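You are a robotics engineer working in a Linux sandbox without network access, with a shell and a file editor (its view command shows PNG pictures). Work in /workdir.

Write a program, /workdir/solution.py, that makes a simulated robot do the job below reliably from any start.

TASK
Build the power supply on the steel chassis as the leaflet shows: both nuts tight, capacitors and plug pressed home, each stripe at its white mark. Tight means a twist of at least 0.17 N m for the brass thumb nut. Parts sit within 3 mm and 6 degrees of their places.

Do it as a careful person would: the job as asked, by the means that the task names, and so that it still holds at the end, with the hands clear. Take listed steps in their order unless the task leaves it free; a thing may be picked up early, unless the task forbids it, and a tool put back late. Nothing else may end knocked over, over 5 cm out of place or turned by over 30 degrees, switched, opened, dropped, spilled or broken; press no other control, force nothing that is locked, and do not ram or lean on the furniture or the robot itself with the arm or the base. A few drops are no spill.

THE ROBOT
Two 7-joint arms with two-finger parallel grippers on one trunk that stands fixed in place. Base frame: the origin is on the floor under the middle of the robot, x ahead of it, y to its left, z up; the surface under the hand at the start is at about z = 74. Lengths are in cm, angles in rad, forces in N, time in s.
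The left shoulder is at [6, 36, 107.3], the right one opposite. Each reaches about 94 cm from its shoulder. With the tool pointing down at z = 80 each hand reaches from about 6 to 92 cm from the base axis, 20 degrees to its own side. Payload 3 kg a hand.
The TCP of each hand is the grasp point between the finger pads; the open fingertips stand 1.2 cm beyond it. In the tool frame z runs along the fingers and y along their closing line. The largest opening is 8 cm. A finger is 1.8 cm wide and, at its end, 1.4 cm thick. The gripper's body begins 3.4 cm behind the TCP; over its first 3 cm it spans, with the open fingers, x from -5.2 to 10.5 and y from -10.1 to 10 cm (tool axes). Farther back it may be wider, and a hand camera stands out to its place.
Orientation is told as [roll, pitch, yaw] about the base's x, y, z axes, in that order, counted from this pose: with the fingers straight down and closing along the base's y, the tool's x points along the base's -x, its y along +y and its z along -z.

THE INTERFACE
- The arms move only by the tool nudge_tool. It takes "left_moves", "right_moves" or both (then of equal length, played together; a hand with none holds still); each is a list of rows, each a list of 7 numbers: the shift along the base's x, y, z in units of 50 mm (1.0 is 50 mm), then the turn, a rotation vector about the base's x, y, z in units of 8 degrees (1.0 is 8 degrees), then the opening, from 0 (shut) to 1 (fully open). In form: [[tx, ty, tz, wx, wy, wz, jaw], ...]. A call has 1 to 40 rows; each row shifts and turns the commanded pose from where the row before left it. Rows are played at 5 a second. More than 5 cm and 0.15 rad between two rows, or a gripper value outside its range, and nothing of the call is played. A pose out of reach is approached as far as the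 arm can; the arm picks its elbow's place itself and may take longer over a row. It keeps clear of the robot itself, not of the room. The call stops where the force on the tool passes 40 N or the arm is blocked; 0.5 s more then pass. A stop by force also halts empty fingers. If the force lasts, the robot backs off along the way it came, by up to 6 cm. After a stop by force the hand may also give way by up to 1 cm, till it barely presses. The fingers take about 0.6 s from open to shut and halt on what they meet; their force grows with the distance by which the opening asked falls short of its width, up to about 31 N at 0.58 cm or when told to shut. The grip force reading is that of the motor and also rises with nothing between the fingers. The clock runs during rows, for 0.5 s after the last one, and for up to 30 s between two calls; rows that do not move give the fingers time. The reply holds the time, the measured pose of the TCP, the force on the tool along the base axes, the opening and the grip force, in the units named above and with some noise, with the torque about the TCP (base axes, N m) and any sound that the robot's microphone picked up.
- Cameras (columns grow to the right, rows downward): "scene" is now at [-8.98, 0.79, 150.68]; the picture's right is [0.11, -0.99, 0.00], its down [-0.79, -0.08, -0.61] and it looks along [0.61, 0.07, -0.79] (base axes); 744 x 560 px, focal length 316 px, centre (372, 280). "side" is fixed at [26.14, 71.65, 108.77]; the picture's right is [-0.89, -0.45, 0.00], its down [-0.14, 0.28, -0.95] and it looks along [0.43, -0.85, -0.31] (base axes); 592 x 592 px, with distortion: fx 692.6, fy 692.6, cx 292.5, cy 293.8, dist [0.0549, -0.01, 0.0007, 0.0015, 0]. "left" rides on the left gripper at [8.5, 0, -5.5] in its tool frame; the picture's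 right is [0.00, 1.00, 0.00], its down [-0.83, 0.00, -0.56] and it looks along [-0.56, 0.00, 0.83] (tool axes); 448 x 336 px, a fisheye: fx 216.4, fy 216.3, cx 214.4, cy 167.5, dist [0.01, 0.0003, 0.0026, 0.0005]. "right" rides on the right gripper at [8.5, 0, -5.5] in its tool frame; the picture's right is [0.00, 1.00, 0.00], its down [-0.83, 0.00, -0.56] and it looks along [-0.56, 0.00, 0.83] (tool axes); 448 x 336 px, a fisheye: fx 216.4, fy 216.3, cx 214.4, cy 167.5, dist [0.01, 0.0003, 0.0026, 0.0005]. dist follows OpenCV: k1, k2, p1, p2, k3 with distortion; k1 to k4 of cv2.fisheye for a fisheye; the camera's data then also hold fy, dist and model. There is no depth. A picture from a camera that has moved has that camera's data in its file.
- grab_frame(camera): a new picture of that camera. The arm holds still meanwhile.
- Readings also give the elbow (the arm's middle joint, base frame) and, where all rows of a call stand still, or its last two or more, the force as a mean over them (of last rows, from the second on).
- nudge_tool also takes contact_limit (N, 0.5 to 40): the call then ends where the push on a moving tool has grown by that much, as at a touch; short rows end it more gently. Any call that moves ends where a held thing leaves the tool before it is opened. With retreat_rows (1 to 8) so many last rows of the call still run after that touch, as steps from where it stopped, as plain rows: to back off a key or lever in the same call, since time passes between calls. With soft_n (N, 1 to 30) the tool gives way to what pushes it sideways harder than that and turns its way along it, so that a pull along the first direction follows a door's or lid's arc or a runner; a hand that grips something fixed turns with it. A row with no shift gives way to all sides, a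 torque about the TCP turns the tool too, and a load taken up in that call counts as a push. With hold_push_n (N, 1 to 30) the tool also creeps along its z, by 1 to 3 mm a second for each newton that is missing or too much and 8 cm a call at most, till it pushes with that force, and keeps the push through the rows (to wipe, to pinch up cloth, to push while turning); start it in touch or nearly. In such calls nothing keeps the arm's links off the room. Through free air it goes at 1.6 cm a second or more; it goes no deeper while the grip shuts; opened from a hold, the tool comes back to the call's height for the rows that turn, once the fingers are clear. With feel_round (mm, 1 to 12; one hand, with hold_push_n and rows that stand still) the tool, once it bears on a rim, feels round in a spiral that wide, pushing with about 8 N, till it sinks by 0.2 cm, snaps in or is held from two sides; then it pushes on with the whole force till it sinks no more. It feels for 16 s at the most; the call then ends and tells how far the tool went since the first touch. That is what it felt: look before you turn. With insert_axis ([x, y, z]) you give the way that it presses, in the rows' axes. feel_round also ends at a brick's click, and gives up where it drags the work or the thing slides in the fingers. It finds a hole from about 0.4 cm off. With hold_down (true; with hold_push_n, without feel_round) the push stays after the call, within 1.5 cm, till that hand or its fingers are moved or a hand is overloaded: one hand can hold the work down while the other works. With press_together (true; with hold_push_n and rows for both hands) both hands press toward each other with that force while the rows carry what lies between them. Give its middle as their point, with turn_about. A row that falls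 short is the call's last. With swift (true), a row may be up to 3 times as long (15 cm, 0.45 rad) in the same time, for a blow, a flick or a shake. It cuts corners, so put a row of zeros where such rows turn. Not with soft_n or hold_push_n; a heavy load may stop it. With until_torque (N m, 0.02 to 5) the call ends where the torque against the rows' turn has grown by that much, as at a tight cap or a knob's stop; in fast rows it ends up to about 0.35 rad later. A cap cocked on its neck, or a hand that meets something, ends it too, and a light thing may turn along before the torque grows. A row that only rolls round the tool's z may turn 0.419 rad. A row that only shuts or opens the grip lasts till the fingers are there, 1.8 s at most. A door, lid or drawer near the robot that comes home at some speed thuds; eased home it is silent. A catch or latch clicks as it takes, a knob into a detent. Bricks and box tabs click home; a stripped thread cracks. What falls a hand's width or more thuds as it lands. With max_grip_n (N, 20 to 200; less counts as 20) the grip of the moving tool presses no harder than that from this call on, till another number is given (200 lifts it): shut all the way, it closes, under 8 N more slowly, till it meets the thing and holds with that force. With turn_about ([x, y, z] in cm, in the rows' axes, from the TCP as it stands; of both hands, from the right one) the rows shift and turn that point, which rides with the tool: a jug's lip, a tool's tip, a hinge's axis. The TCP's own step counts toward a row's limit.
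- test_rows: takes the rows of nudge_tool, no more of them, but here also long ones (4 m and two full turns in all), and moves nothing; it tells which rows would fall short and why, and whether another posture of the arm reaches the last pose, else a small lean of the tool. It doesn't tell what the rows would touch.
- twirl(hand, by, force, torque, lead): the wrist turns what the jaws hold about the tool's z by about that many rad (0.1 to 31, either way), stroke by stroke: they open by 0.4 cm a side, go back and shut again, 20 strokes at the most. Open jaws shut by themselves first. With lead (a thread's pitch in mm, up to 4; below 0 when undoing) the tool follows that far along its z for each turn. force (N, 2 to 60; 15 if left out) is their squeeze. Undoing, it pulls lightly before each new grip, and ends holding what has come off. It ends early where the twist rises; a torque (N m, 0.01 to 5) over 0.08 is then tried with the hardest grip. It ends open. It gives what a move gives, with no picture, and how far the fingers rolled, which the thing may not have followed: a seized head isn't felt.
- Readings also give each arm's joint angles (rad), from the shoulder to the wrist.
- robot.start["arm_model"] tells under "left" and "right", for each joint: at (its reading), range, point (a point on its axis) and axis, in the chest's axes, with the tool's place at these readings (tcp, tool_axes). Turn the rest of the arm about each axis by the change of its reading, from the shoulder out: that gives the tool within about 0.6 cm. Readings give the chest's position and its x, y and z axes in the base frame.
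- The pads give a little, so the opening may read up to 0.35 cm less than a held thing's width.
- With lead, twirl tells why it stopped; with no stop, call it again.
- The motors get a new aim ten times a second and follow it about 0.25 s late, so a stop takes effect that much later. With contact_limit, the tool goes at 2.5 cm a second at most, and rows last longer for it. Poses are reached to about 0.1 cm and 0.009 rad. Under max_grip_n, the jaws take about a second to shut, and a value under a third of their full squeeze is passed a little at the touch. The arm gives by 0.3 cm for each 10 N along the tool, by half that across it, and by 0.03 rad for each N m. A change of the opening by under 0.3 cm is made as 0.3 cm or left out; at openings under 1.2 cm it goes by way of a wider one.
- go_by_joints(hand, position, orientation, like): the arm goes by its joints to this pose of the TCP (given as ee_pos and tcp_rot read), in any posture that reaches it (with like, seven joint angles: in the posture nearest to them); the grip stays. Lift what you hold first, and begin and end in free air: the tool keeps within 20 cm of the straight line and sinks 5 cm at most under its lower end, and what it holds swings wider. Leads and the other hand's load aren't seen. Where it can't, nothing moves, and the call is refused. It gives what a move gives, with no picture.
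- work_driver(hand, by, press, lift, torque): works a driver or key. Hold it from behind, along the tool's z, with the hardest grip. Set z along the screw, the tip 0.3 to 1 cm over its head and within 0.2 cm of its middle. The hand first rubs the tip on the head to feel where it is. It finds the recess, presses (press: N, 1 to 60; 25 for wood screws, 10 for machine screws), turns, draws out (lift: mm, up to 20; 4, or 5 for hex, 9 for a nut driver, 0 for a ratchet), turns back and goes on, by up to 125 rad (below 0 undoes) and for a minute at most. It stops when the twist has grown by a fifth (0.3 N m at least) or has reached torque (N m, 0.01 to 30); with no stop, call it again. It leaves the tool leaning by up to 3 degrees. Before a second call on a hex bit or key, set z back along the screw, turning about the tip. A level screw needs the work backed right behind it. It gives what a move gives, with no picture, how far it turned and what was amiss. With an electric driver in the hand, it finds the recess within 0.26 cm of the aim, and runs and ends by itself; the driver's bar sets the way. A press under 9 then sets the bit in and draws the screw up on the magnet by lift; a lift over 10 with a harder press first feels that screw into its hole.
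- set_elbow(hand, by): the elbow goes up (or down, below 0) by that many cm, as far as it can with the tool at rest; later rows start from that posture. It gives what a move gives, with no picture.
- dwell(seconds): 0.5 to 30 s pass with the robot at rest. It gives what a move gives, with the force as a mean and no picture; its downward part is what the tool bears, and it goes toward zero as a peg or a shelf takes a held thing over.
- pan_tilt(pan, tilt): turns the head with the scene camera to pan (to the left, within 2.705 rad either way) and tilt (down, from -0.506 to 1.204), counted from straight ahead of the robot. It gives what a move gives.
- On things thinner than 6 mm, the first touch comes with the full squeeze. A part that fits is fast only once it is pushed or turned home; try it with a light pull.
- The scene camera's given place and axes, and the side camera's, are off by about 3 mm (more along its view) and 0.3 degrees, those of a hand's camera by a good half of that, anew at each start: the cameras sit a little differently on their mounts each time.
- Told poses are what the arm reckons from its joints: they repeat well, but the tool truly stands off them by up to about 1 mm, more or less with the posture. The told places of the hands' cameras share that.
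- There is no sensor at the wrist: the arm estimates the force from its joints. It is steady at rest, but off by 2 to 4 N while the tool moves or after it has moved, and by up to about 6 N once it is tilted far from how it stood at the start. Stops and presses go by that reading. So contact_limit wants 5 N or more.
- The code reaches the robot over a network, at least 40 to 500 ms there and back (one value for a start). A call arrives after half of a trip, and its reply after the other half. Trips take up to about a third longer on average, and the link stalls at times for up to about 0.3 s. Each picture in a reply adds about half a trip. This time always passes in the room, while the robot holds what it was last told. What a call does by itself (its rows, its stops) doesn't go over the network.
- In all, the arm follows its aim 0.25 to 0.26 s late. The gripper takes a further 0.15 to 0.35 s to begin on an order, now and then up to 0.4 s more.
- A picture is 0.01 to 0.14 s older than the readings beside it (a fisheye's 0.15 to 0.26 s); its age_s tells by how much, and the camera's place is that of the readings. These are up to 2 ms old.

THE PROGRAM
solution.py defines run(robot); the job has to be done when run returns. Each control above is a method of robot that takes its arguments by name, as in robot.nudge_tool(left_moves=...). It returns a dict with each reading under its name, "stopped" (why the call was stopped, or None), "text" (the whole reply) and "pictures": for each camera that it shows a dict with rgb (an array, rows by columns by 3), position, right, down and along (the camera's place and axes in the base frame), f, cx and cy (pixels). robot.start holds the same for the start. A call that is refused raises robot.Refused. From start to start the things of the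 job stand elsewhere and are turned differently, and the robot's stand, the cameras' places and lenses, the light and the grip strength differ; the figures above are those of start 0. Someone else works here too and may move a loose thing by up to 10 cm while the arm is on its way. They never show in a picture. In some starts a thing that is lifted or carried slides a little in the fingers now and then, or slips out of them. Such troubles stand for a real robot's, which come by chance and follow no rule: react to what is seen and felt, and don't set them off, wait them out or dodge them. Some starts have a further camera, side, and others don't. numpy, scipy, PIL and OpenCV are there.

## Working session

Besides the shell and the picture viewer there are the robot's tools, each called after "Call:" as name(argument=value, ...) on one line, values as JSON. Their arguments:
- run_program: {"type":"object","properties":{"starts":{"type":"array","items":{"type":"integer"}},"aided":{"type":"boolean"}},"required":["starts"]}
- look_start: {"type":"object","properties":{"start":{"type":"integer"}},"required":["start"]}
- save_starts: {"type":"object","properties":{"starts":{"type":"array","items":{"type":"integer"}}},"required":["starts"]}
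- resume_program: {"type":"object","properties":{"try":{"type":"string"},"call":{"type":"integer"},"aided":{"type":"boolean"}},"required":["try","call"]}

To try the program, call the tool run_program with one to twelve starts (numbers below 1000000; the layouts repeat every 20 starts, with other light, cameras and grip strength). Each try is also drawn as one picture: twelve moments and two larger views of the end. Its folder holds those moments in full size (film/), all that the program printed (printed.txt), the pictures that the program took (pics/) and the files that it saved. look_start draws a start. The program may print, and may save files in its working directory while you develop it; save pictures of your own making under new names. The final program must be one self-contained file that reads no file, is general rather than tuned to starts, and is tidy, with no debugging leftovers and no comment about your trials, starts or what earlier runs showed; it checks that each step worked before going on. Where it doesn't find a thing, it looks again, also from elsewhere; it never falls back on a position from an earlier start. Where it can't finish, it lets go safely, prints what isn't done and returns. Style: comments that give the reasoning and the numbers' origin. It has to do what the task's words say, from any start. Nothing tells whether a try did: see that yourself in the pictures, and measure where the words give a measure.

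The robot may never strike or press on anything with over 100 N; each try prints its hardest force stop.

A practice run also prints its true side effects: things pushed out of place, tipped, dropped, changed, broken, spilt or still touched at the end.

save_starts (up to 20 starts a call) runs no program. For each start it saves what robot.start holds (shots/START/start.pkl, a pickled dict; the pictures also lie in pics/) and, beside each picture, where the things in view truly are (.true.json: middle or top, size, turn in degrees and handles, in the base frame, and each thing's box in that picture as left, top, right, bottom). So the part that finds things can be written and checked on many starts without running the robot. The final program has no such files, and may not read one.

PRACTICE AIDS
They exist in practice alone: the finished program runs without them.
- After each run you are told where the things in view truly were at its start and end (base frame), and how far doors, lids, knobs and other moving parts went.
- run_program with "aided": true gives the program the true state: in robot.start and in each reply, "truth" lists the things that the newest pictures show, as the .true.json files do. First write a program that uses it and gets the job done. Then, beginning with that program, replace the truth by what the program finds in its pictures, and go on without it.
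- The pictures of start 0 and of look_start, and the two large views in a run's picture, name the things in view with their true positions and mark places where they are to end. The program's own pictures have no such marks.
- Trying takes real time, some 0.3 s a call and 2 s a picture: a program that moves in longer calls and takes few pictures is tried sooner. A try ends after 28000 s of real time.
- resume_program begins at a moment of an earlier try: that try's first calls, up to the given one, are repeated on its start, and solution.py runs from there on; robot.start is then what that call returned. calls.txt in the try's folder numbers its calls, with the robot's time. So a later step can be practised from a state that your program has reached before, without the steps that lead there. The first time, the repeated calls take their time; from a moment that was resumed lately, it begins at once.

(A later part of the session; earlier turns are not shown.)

```bash
cd /workdir && ls && wc -l src/*.py dev/*.py && cat src/80_job.py
```

```text
dev
old
pics
runs
shots
solution.py
src
start0
tmp
   131 src/10_geometry.py
   117 src/20_shapes.py
   118 src/25_kinds.py
   343 src/30_vision.py
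   221 src/40_arm.py
   192 src/50_finding.py
   162 src/60_bench.py
   223 src/70_planning.py
   461 src/80_job.py
    48 dev/base.py
    11 dev/e1.py
    28 dev/e2.py
    24 dev/e3.py
    30 dev/e4.py
    20 dev/e5.py
     4 dev/ed.py
    32 dev/hooks.py
    13 dev/lg.py
    20 dev/lp.py
    17 dev/mont.py
    28 dev/ortho.py
    15 dev/pins.py
     6 dev/pk2png.py
    34 dev/rl.py
    66 dev/shapes0.py
    21 dev/sum.py
    33 dev/tr.py
    34 dev/v1.py
    55 dev/vis0.py
    85 dev/x1.py
    47 dev/x2.py
    25 dev/x3.py
    35 dev/x4.py
    12 dev/x5.py
    70 dev/xlib.py
  2781 total


# ---------------------------------------------------------------------------- the job

# A point in the tool's axes that the camera sees from 13 cm, only 15 degrees off the vertical,
# so that a doubt about its height hardly matters, and clear of anything that the fingers hold.
SIGHT = 5.1, 0, 7.1
TIGHT = 0.17    # N m, as the task asks


class Job:
    def __init__(self, robot):
        self.robot, self.bench = robot, Bench()
        self.hands = self.left, self.right = Hand(robot, "left"), Hand(robot, "right")
        self.setbacks, self.block_oriented = 0, False

    # ---- getting about

    def cross(self, hand, target):
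        """Up, across, and down to the target or as near above it as is well clear of everything.
        Tells whether the hand got over the target."""
        room = Room(self.bench, but=hand.part, margin=1.2)
        load = apply(hand.held, hand.part.kind.points) if hand.part else None

        def clear_height(end):
            way = hand.chain.line(at_height(hand.pose, 0), at_height(end, 0), 1, 0.1)
            return room.lack(way, *sorted((hand.jaw, hand.opening)), load).max()

        def go(*targets):
            if hand.move(*targets, stride=2.5 if hand.part else 3.5):
                raise Mishap("the hand met something on its way")

        for _ in range(3):
            start, height = hand.pose, clear_height(target)
            up, over = (at_height(pose, max(pose[2, 3], height)) for pose in (start, target))
            go(up, up, over)
            if not hand.raise_elbow() and (hand.is_at(over) or hand.is_at(start)):
                break
        arrived, height = hand.is_at(over), max(clear_height(hand.pose), target[2, 3])
        if height < hand.pose[2, 3] - 1:
            go(at_height(hand.pose, height))
        return arrived

    def park(self, hand):
        if not hand.parked:
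            spot = placed(DOWN, [31, 60 if hand is self.left else -60, 25])
            if not self.cross(hand, spot) or abs(hand.chain.joints[2]) > 0.7:
                trace("UNWIND", hand, hand.chain.joints)
                hand.unwind(spot)
            hand.parked = True

    def travel(self, hand, target):
        """Only one hand is over the mat at a time."""
        self.park(self.right if hand is self.left else self.left)
        hand.parked = False
        return self.cross(hand, target)

    def come_down_to(self, hand, target):
        if not self.travel(hand, target):
            raise Setback("the arm fell short")
        hand.approach(target)

    # ---- looking

    def look_at(self, hand, point, yaw):
        tool = attitude(yaw)
        self.travel(hand, placed(tool, point - apply(tool, SIGHT)))
        return hand.look()

    def overlook(self, x, y, z=20):
        """A picture from high up, by the hand of that side."""
        hand = self.left if y > 2 else self.right
        hand.jaw = FULL_OPENING
        self.travel(hand, placed(DOWN, [x, y, z]))
        return hand.look()

    def survey(self):
        """Map the bench and find every part. From 20 cm up a picture shows 25 cm each way well."""
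        views = [self.overlook(x, y) for x, y in ((55, -28), (55, -7), (37, -7), (37, -28),
                                                  (37, 32), (37, 12), (55, 32), (55, 12))]
        foot = self.bench.map_surroundings(views)
        if foot[0, 3] > 68:
            views += [self.overlook(foot[0, 3] - 5, y) for y in (20, 3)]
        self.bench.search(views, [self.bench.chassis])
        self.find_lost([self.bench.chassis])
        for hand in self.hands:
            table = hand.table
            self.calibrate(hand)
            for view in views:
                if view.side == hand.side:
                    view.camera = raised(view.tool, table - hand.table) @ hand.mount
        self.bench.search(views, self.bench.lost())
        return True

    def find_lost(self, things):
        """Look again, first where the things were last seen, then all over; each time from new places."""
        def missing():
            return [thing for thing in things if thing.pose is None]

        places = [np.clip(thing.last_seen[:2, 3], [34, -36], [66, 40])
                  for thing in missing() if thing.last_seen is not None]
        ring = self.setbacks + np.arange(3) * FULL_TURN / 3
        rounds = [np.c_[x + 3 + 6 * np.cos(ring), y + 6 * np.sin(ring)] for x, y in places]
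        rounds += [[(x, y + 3 * np.cos(ring[0])) for x in (35, 50, 65)] for y in (-32, -16, 0, 18, 36)]
        views = []
        for places in rounds:
            if missing():
                views += [self.overlook(x, y, 16) for x, y in places]
                self.bench.search(views, missing(), fallen=True, least=CONVINCING if places is rounds[-1] else SURE)
        if missing():
            raise Setback(f"the {missing()[0].kind.name} was not found")

    def calibrate(self, hand):
        """Find how the camera sits on the hand, and the table's height, by views of the board."""
        chassis, shots = self.bench.chassis, []
        hand.jaw = FULL_OPENING
        for yaw, lean in (110, 0), (45, 15), (45, -25), (-10, 0), (-100, 0):
            yaw = hand.chain.middle_yaw(chassis.pose) + yaw * DEG * (1 if hand is self.left else -1)
            pose = placed(attitude(yaw, lean * DEG), apply(chassis.pose, [0, 0, 10]))
            if strain(hand, Room(self.bench), [pose]) < np.inf:
                self.travel(hand, pose)
                view = hand.look()
                shots.append((view, self.bench.measure_base(chassis, view, rise=1, tip=0.02)))

        def misses(steps):
            mount, place = stepped(hand.mount, steps[:6]), stepped(chassis.pose, steps[6:])
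            # The told mount is good to about 3 mm and 0.2 degrees, and the board is level.
            rows = [steps[:3] / 0.3, steps[3:6] / 0.003, steps[9:11] / 0.001]
            for view, found in shots:
                doubt = inv(found.information + 1e-3 * np.eye(6)) + np.diag([0.02] * 3 + [0.001] * 3) ** 2
                miss = difference(view.tool @ mount @ inv(view.camera) @ found.pose, place)
                rows.append(np.linalg.cholesky(inv(doubt)).T @ miss)
            return np.concatenate(rows)

        solution = least_squares(misses, np.zeros(12), loss="soft_l1", f_scale=2)
        pose = stepped(chassis.pose, solution.x[6:] * [1, 1, 1, 0, 0, 1])
        hand.mount = stepped(hand.mount, solution.x[:6])
        hand.table += pose[2, 3]
        trace("cal", hand, solution.x[:6], pose[2, 3], solution.cost, len(shots))
        hand.read(hand.reply)
        self.bench.note(chassis, at_height(pose, 0))

    def locate(self, hand, seat, yaw):
        """Measure the seat's base in the posture in which the hand is to work on it."""
        point = seat.pose[:3, 3] if seat.base is self.bench.block else (0, 0, BOARD_TOP)
        view = self.look_at(hand, apply(seat.base.pose, point), yaw)
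        if hand.part:
            self.check_hold(hand, view)
        self.bench.measure_base(seat.base, view)

    def orient_block(self):
        """From afar the block looks much the same both ways round."""
        block = self.bench.block
        hand = self.left if block.pose[1, 3] > 2 else self.right
        hand.jaw = FULL_OPENING
        views = [self.look_at(hand, apply(block.pose, [0, y, BLOCK_TOP]), 0) for y in (-4, 4)]
        views = [self.bench.staged(view, block, block.pose) for view in views]
        fits = [[fit_print(BLOCK, at_height(pose, 0), view) for view in views] for pose in ways_round(block.pose, np.pi)]
        trace("block", *[np.array([f.share, f.gain]) for both in fits for f in both])
        block.pose = max(fits, key=lambda both: sum(found.gain for found in both))[0].pose
        self.block_oriented = True

    # ---- picking up

    def pick(self, part, move):
        """Grip the part as planned, after a look from above and one from close by."""
        hand, grip, planned, kind = move.hand, move.grip, part.pose, part.kind
        hold = inv(planned) @ move.pick
        hand.jaw = min(grip.span() + 2 * move.gap, FULL_OPENING)
        views = [self.look_at(hand, apply(planned, kind.middle), yaw_of(move.pick))]
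        pose = self.bench.measure(part, views, [planned], any_heading=kind.period == FULL_TURN)
        change = difference(pose, planned)
        if norm(change[:2]) > 0.8 or norm(change[3:]) > 0.15:
            raise Setback(f"the {kind.name} has moved")
        self.come_down_to(hand, raised(pose @ hold, 3))
        views.append(hand.look())
        pose = self.bench.measure(part, views, [pose], rise=0.02)
        hand.approach(raised(pose @ hold, 0.5))
        hand.settle(pose @ hold, 0.07)
        # For a thin part on a bare top the fingertips have to go right down to that top.
        deeper = 0.4 if grip.bite(inv(hold)) < 0.3 else 0
        if hand.lower((pose @ hold)[2, 3] - deeper) > 0.3 + deeper:
            raise Mishap(f"the fingers do not get down by the {kind.name}")
        hand.set_jaws(0)
        trace("shut", hand, difference(hand.pose, pose @ hold))
        if not grip.width - 0.5 < hand.opening < grip.span() + 0.2:
            self.bench.note(part, None)
            raise Setback(f"the fingers missed the {kind.name}")
        hand.part, hand.held = part, grip.squeezed(hand.pose, pose)
        hand.as_gripped = self.bench.staged(hand.look(), part, pose), hand.held
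        trace("grip", part, part.pose)
        hand.move(raised(hand.pose, 1.5), stride=0.4)

    def check_hold(self, hand, view):
        """Follow the part if it slides in the fingers. Tells whether it has since the last look."""
        (first_view, held), view = hand.as_gripped, self.bench.staged(view, hand.part, hand.part.pose)
        if (view.covered | first_view.covered).sum() > 0.4 * view.outline(hand.part.kind.solids, hand.part.pose).sum():
            return False
        slide, found, unmoved = track_slide(hand.part.kind.solids, held, first_view, view)
        if found > unmoved + 0.08:
            held = slide @ held
        change = difference(held, hand.held)
        trace("SLID" if found > unmoved + 0.08 else "hold", hand.part, hand.pose @ held, found, unmoved, *[change][:int(change.any())])
        if found < 0.35:    # in another light over half of the edges are still found
            raise Setback(f"the {hand.part.kind.name} has turned in the fingers")
        hand.held = held
        hand.read(hand.reply)
        return norm(change[:3]) > 0.1

    # ---- putting down

    def aim(self, hand, grip, goal, entry):
        """Bring the part to just above where it meets its seat. Gives the tool's pose at the seat."""
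        room = Room(self.bench, but=hand.part)
        for attempt in range(3):
            seated = goal @ inv(hand.held)
            lack = room.lack(seated, grip.width, grip.width)[0] - allowed_drop(hand.part.kind)
            if lack > 0.25:
                trace("lack", lack)
                raise Setback(f"there is no room to set the {hand.part.kind.name} down as it is held")
            if attempt:
                hand.approach(raised(seated, entry + 0.5))
            else:
                self.come_down_to(hand, raised(seated, entry + 0.7))
            if not self.check_hold(hand, hand.look()):
                break
        hand.approach(raised(seated, entry + 0.25))
        hand.settle(seated)
        return seated

    def feel_in(self, hand, seated, width, push):
        """Feel for the way in. A part that sinks far from the aim has only slipped off the stud."""
        hand.feel(width, push)
        trace("felt", hand, inv(hand.pose[:3, :3]) @ difference(hand.pose, seated)[:3])
        return apart(hand.pose, seated) < 0.45

    def lay(self, hand, seated, entry):
        hand.lower(seated[2, 3] - 0.4)
        return True

    def stand(self, hand, seated, entry):
        if hand.lower(seated[2, 3] - 0.1) > 0.4:
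            self.feel_in(hand, seated, 3, 6)
        return hand.pose[2, 3] < seated[2, 3] + 0.4

    def thread(self, hand, seated, entry):
        tip = seated[2, 3] + entry
        if hand.lower(tip - 0.45) > 0.2 and not self.feel_in(hand, seated, 3, 6):
            return False
        if hand.pose[2, 3] > tip - 0.25:
            return False
        hand.lower(seated[2, 3] + 0.05, stride=0.22)
        return True

    def screw(self, hand, seated, entry):
        """Start the nut by a turn and a half."""
        tip = seated[2, 3] + entry
        if hand.lower(tip - 0.5) > 0.35 and not self.feel_in(hand, seated, 3, 8):
            return False
        trace("nut on", hand, hand.pose[2, 3] - tip)
        hand.part = None
        hand.twirl(3 * np.pi)
        return True

    def press(self, hand, seated, entry):
        """Start the pins in their holes; the pads would slide down the part from about 25 N on.
        A part that has reached the board is not lifted again, for the chassis might come along."""
        if hand.lower(seated[2, 3] + 0.2) > entry + 0.3:
            return False
        trace("pins on", hand, hand.pose[2, 3] - seated[2, 3])
        self.feel_in(hand, seated, 2, 18)
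        return True

    def let_go(self, hand):
        hand.part = None
        if hand.jaw == 0:
            hand.set_jaws(hand.opening + 2 * RELEASE_GAP + 0.2)     # the pads spring back by 0.2
        hand.move(raised(hand.pose, 3), stride=0.5)

    def inspect(self, hand, part, seat, guesses, yaw):
        """Measure how the part has come to lie, from close by and from above."""
        views = [hand.look(), self.look_at(hand, apply(part.pose, part.kind.middle), yaw)]
        if seat.base is self.bench.chassis:
            self.locate(hand, seat, yaw)
        self.bench.measure(part, views, guesses, rise=0.1, any_heading=part.kind.period == FULL_TURN)

    def carry(self, part, move, seat):
        hand, goal = move.hand, move.goal
        trace("move", part, move, seat)
        on_base = inv(seat.base.pose) @ goal if seat.base else None
        self.pick(part, move)
        part.bound_for = goal
        for _ in range(3):
            if seat.base:
                self.locate(hand, seat, yaw_of(move.place))
                goal = seat.base.pose @ on_base
            seated = self.aim(hand, move.grip, goal, seat.entry)
            if getattr(self, seat.way)(hand, seated, seat.entry):
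                break
            trace("AGAIN", hand)
            hand.move(at_height(hand.pose, seated[2, 3] + seat.entry + 1), stride=0.4)
        else:
            raise Setback(f"the {part.kind.name} does not go in")
        trace("down", hand, inv(hand.pose[:3, :3]) @ difference(hand.pose, seated)[:3])
        guesses = [shift(*difference(hand.pose, seated)[:2], 0) @ goal, part.pose]
        self.let_go(hand)
        self.inspect(hand, part, seat, guesses, yaw_of(seated))

    # ---- making fast

    def reach_for(self, part, seat, height, opening):
        """Bring a hand to just above this height over the seat. Gives the hand, and its pose there."""
        def there(tool):
            return placed(tool, apply(seat.base.pose @ seat.pose, [0, 0, height]))

        room, poses = Room(self.bench, but=part), ways_round(there(DOWN), 0)
        moves = [Move(max(lack, -1), None, None, 0, pose, pose, None)
                 for pose, lack in zip(poses, room.lack(poses, opening, opening)) if lack < 0.2]
        move = best_move(self.hands, room, moves, seat)
        if not move:
            raise Setback(f"there is no room to work on the {part.kind.name}")
        move.hand.jaw = opening
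        self.locate(move.hand, seat, yaw_of(move.pick))
        self.come_down_to(move.hand, raised(there(move.pick), 1))
        return move.hand, there(move.pick)

    def tighten(self, nut, seat):
        """A new grip, right on the stud's axis, keeps the turning from dragging the chassis."""
        height = nut.pose[2, 3] - seat.pose[2, 3] + nut.kind.grips[0].point[2] + 0.1
        hand, pose = self.reach_for(nut, seat, height, 3.6)
        hand.settle(pose)
        hand.lower(pose[2, 3])
        for _ in range(4):
            if hand.twirl(31):
                break
        trace("twirl", hand, hand.pose[2, 3] - pose[2, 3])
        twist = hand.wring()
        self.let_go(hand)
        self.inspect(hand, nut, seat, [seat.base.pose @ seat.pose, nut.pose], yaw_of(pose))
        if twist < TIGHT + 0.03:
            raise Setback("the nut is not tight yet")

    def press_home(self, part, seat):
        """Press with the shut fingertips, harder than the stiffest fit of 25 N needs."""
        hand, home = self.reach_for(part, seat, part.kind.points[:, 2].max() + 1.2, 0)
        hand.lower(home[2, 3] - 0.3)
        trace("top", hand, hand.pose[2, 3] - home[2, 3])
        hand.move(raised(home, -1.1), stride=0.045, contact_limit=30)   # slowly, lest it slam home
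        trace("top", hand, hand.pose[2, 3] - home[2, 3])
        proud = hand.pose[2, 3] - home[2, 3]
        hand.move(raised(home, 3), stride=0.5)
        if proud > 0.2:     # pins that have not snapped in hold it up by over 0.4 cm
            raise Setback(f"the {part.kind.name} is not home yet")
        part.pose = at_height(part.pose, seat.pose[2, 3])

    # ---- the steps

    def advance(self, part, seat):
        """One move that brings the part nearer to its seat. Tells whether there was room for one."""
        if seat.way == "press" and tilt(part.pose) > 0.3 and not self.block_oriented:
            self.orient_block()
        part.pose = self.bench.grounded(part)
        plan = Planner(self.bench, self.hands, part, seat).next_move(part.pose)
        if plan:
            self.carry(part, *plan)
        return bool(plan)

    def stand_up(self, part, seat):
        """Makes a move toward having the part upright; tells when no more can be done about that."""
        return tilt(part.pose) < 0.3 or not self.advance(part, seat)

    def install(self, kind, seat):
        """Does the next thing toward having a part of this kind on the seat; tells when it is."""
        def is_set(proud=0.0):
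            miss = inv(seat.base.pose @ seat.pose) @ part.pose
            askew = abs(wrap(heading(miss), kind.period)) if kind.period else 0
            if norm(miss[:3, 3]) < 1.5: trace("seated?", miss[:3, 3], askew / DEG, tilt(miss) / DEG)
            # Pins go in only one way round or the other, so a rough heading tells all there.
            allowed = 25 * DEG if seat.way == "press" else 5 * DEG
            return norm(miss[:2, 3]) < 0.3 and miss[2, 3] < 0.3 + proud and max(askew, tilt(miss)) < allowed

        part = min((thing for thing in self.bench.loose() if thing.kind is kind),
                   key=lambda thing: (tilt(thing.pose) > 0.3, apart(thing.pose, seat.base.pose @ seat.pose)))
        make_fast = {"screw": self.tighten, "press": self.press_home}.get(seat.way)
        if not is_set(seat.entry if make_fast else 0):
            if not self.advance(part, seat):
                self.bench.note(part, None)
                raise Setback(f"there is no room to grip the {kind.name}")
            return False
        if make_fast:
            make_fast(part, seat)
        if is_set():
            part.seat = seat.pose
        return part.seat is not None

    def withdraw(self):
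        for hand in self.hands:
            self.park(hand)
        return True

    # ---- setbacks

    def put_back(self, hand):
        """Set the held part down where it came from; a disc, which might miss its peg, on the mat."""
        view, held = hand.as_gripped
        goal = view.tool @ held
        if allowed_drop(hand.part.kind):
            spots = Room(self.bench, but=hand.part).free_spots(self.bench.mat, 1)
            goal = placed(goal, next(spots, goal)[:3, 3])
        hand.move(raised(hand.pose, 1.5), stride=0.4)
        self.come_down_to(hand, raised(goal @ inv(hand.held), 2))
        hand.lower(hand.pose[2, 3] - 2.3)

    def recover(self, setback):
        """Hands empty and up. What was held, or may have been moved, has to be found anew."""
        self.setbacks, self.block_oriented = self.setbacks + 1, False
        for hand in (hand for hand in self.hands if not hand.parked):
            hand.rest(1)
            doubtful = [thing for thing in self.bench.loose() if thing is hand.part
                        or isinstance(setback, Mishap) and apart(thing.pose, hand.pose) < 15]
            if hand.part and hand.opening > EMPTY:
                with suppress(Setback):
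                    self.put_back(hand)
            self.let_go(hand)
            for thing in doubtful:
                self.bench.note(thing, None)

    def persist(self, step, needed=()):
        """Repeat a step till it tells that it is done. The needed things are first found, if lost."""
        allowed = self.setbacks + 7
        for _ in range(20):
            try:
                self.find_lost(needed)
                if step():
                    return True
            # A fit to a picture that shows nothing like the thing can also break down.
            except (Setback, self.robot.Refused, ValueError, IndexError, cv2.error) as setback:
                print(f"Setback: {setback}.")
                self.recover(setback)
                if self.setbacks > allowed:
                    break
        return False

    def build(self):
        todo, things = steps(self.bench.chassis), self.bench.things
        going = self.persist(self.survey)
        while todo and going:
            kind, seat = todo[0]
            if seat.way == "press":
                # Righting a part takes room, of which there is most before the board is filled.
                for part in sorted(self.bench.loose(), key=lambda thing: thing.pose[0, 3]):
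                    self.persist(partial(self.stand_up, part, seat), things)
            going = skip(11 - len(todo)) or self.persist(partial(self.install, kind, seat), things)
            if going:
                todo.pop(0)
        self.persist(self.withdraw)
        print("Not fitted: " + ", ".join(kind.name for kind, _ in todo) if todo else "The power supply is built.")


def run(robot):
    Job(robot).build()
```

```bash
cd /workdir && cat src/40_arm.py
```

```text
# ---------------------------------------------------------------------------- the arms

EMPTY = 0.1     # jaws that are shut on nothing read less than this
TABLE = 74.0    # about; each hand measures it in its own reckoning when its camera is calibrated


def attitude(yaw, lean=0.0, roll=0.0):
    """The tool turned about the vertical and leaning about its closing line."""
    return turn(z=yaw) @ turn(x=roll) @ turn(y=lean) @ DOWN


def yaw_of(tool):
    return heading(tool, 1) - np.pi / 2


class Chain:
    """An arm's joints, to foresee how it will stand at a pose."""

    def __init__(self, start, side):
        model = start["arm_model"][side]
        chest = raised(shift(*start["chest position"]), -TABLE)
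        chest[:3, :3] = np.transpose(start["chest axes"])
        self.rest, self.limits = np.array(model["at"]), np.array(model["range"])
        self.points = apply(chest, model["point"])
        self.axes = model["axis"] @ chest[:3, :3].T
        tool = shift(*model["tcp"])
        tool[:3, :3] = Rotation.from_matrix(np.transpose(model["tool_axes"])).as_matrix()
        self.tool = chest @ tool
        self.joints = self.rest

    def forward(self, joints):
        """The tool's pose, and a point on each joint with its axis."""
        turns = Rotation.from_rotvec(self.axes * (joints - self.rest)[:, None]).as_matrix()
        moved, points, axes = np.eye(4), [], []
        for point, axis, rotation in zip(self.points, self.axes, turns):
            points.append(apply(moved, point))
            axes.append(moved[:3, :3] @ axis)
            moved[:3, :3] = moved[:3, :3] @ rotation
            moved[:3, 3] = points[-1] - moved[:3, :3] @ point
        return moved @ self.tool, np.array(points), np.array(axes)

    def follow(self, joints, poses):
        """The joints after passing through the poses with the least motion, or None."""
        scale = np.array([0.03] * 3 + [1] * 3)      # a radian counts as much as a link's length
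        for pose in [*poses, *poses[-1:] * 4]:
            tool, points, axes = self.forward(joints)
            miss = scale * difference(pose, tool)
            effect = scale * np.hstack([np.cross(axes, tool[:3, 3] - points), axes])
            joints = joints + effect @ np.linalg.solve(effect.T @ effect + 1e-3 * np.eye(6), miss)
        return joints if norm(miss) < 0.01 else None

    def slack(self, joints):
        """The yaw that would bring the last joint to the middle of its range."""
        return (self.limits[6].mean() - joints[6]) * np.sign(self.axes[6, 2])

    def middle_yaw(self, pose):
        """The tool's yaw at this place that has the last joint in the middle of its range."""
        def bearing(tool):
            x, y, _ = tool[:3, 3] - self.points[0]
            return np.arctan2(y, x)
        return wrap(yaw_of(self.tool)) + bearing(pose) - bearing(self.tool) + self.slack(self.rest)

    def coordinates(self, pose):
        """Place, yaw, lean and roll. The yaw is counted so that it never passes the wrist's stops;
        half a turn off the middle, it counts to the side to which the wrist is wound now."""
        yaw, roll, lean = Rotation.from_matrix((pose @ DOWN)[:3, :3]).as_euler("ZXY")
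        middle = self.middle_yaw(pose) - 0.15 * self.slack(self.joints)
        return np.r_[pose[:3, 3], middle + wrap(yaw - middle), lean, roll]

    def line(self, start, end, stride, swing=0.13):
        """Poses from start to end, at most stride cm and swing rad apart."""
        start, end = self.coordinates(start), self.coordinates(end)
        count = max(norm((end - start)[:3]) / stride, norm((end - start)[3:]) / swing, 1)
        return [placed(attitude(*step[3:]), step[:3])
                for step in np.linspace(start, end, int(np.ceil(count)) + 1)[1:]]


class Setback(Exception):
    """A step went wrong in a way that a new look and another try may mend."""


class Mishap(Setback):
    """A setback by which things near the hand may have been moved."""


class Hand:
    """One arm with its gripper and camera."""

    ROW_UNITS = np.array([5] * 3 + [8 * DEG] * 3)

    def __init__(self, robot, side):
        self.robot, self.side, self.table = robot, side, TABLE
        self.chain = Chain(robot.start, side)
        # Its load; that part's pose in the tool's axes; a view, and that pose, as it was gripped.
        self.part = self.held = self.as_gripped = None
        self.read(robot.start)
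        self.jaw = FULL_OPENING
        self.mount = inv(raised(self.pose, TABLE)) @ told_camera(robot.start["pictures"][side])
        self.parked = False

    def read(self, reply):
        position, angles, self.force, self.moment, self.chain.joints = (
            np.array(reply[f"{self.side}_{name}"])
            for name in ("ee_pos", "tcp_rot", "wrist_force", "moment", "joint angles"))
        self.pose = raised(shift(*position), -self.table) @ turn(*angles) @ DOWN
        self.opening = reply[f"{self.side}_width"]
        self.reply = reply
        if self.part:
            self.part.pose = self.pose @ self.held
        return reply["stopped"] or ""

    def play(self, poses, **options):
        """Pass through the poses, a row for each. Tells whether it stopped early."""
        for first in range(0, len(poses), 40):
            way = [self.pose, *poses[first:first + 40]]
            rows = [[*(difference(b, a) / self.ROW_UNITS).round(5).tolist(), self.jaw / FULL_OPENING]
                    for a, b in zip(way, way[1:])]
            stopped = self.read(self.robot.nudge_tool(**{f"{self.side}_moves": rows}, **options))
            if self.part and (self.opening < EMPTY or "left the tool" in stopped):
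                raise Mishap(f"the {self.part.kind.name} slipped out")
            if stopped or not self.is_at(way[-1], 2):
                return bool(stopped)
        return False

    def move(self, *targets, stride=3.0, **options):
        """Go straight from target to target; a last row stands still, so that the arm is at rest."""
        poses = [self.pose]
        for target in targets:
            poses += self.chain.line(poses[-1], target, stride)
        return self.play(poses[1:] + poses[-1:], **options)

    def stand(self, rows=2, **options):
        return self.play([self.pose] * rows, **options)

    def set_jaws(self, opening):
        self.jaw = min(float(opening), FULL_OPENING)
        self.stand(3)

    def rest(self, seconds):
        self.read(self.robot.dwell(seconds=seconds))

    def look(self):
        """A picture is up to 0.26 s older than the readings, so the arm has to rest first."""
        self.rest(0.5)
        picture = self.robot.grab_frame(camera=self.side)["pictures"][self.side]
        return View(picture, self.side, self.pose, self.mount, self.opening)

    def is_at(self, target, within=0.5):
        miss = difference(target, self.pose)
        return norm(miss[:3]) < within and norm(miss[3:]) < 0.06

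    def approach(self, target):
        """A slow move near things, which has to arrive; it would stop at a touch."""
        touched = all(self.move(target, stride=0.45, contact_limit=10) for _ in range(2))
        if not self.is_at(target):
            raise Mishap("the hand met something") if touched else Setback("the arm fell short")

    def settle(self, target, within=0.035):
        """The joints stick and leave the tool up to 1 mm off: shift it sideways till it is there."""
        for _ in range(5):
            miss = difference(target, self.pose)[:2]
            if norm(miss) < within:
                break
            self.play([shift(*0.85 * miss, 0) @ self.pose])

    def lower(self, height, stride=0.15, limit=6):
        """Straight down till a touch. The force reading drifts on the way, so a stop counts only
        if a second one comes at the same place. Gives how far above the height it ends."""
        for _ in range(3):
            start = self.pose
            drop = start[2, 3] - height
            steps = np.linspace(0, -drop, int(abs(drop) / stride) + 2)[1:]
            stopped = self.play([raised(start, step) for step in steps], contact_limit=limit)
            if not stopped or start[2, 3] - self.pose[2, 3] < 0.1 or self.pose[2, 3] < height + 0.1:
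                break
        return self.pose[2, 3] - height

    def feel(self, width, push):
        """Press down and feel round, in a spiral so many mm wide, for the way in."""
        self.stand(5, hold_push_n=push, feel_round=width, insert_axis=[0, 0, -1])

    def twirl(self, angle):
        """Run a nut down its M5 thread, whose pitch is 0.8 mm. Tells whether it came to a stop."""
        stopped = self.read(self.robot.twirl(hand=self.side, by=angle, torque=0.25, lead=0.8))
        self.jaw = self.opening
        return bool(stopped)

    def wring(self):
        """Turn a nut on with the full grip, up to 0.3 N m, near which the pads slip. Gives the twist.

        The joints' friction adds about 0.1 N m to the reading, so that is first read with open
        jaws; and a reading scatters by 0.05 N m, so three in a row are averaged.
        """
        def twist():
            self.play([self.pose @ turn(z=angle) for angle in (0.025, 0.05)])
            return self.moment[2]

        self.move(self.pose @ turn(z=-1.1))
        idle = np.mean([twist() for _ in range(7)][2:])
        self.set_jaws(0)
        twists = []
        while len(twists) < 6 or len(twists) < 13 and np.mean(twists[-3:]) < 0.3:
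            twists.append(twist() - idle)
        trace("wring", idle, np.array(twists))
        return np.convolve(twists, np.ones(3) / 3, "valid").max()

    def raise_elbow(self):
        """Turns of the tool let the arm's plane tip to the side, where reach and clearance are
        unknown. Tells whether that had to be mended."""
        tipped = abs(np.sin(self.chain.joints[1:3]).prod()) > 0.22
        if tipped:
            self.read(self.robot.set_elbow(hand=self.side, by=30))
        return tipped

    def unwind(self, pose):
        """Go by the joints to a pose with the tool down, into the posture that the plans foresee."""
        like = self.chain.follow(self.chain.rest, self.chain.line(self.chain.tool, pose, 5))
        self.read(self.robot.go_by_joints(
            hand=self.side, position=raised(pose, self.table)[:3, 3].tolist(), orientation=[0, 0, 0],
            like=(self.chain.rest if like is None else like).tolist()))
```

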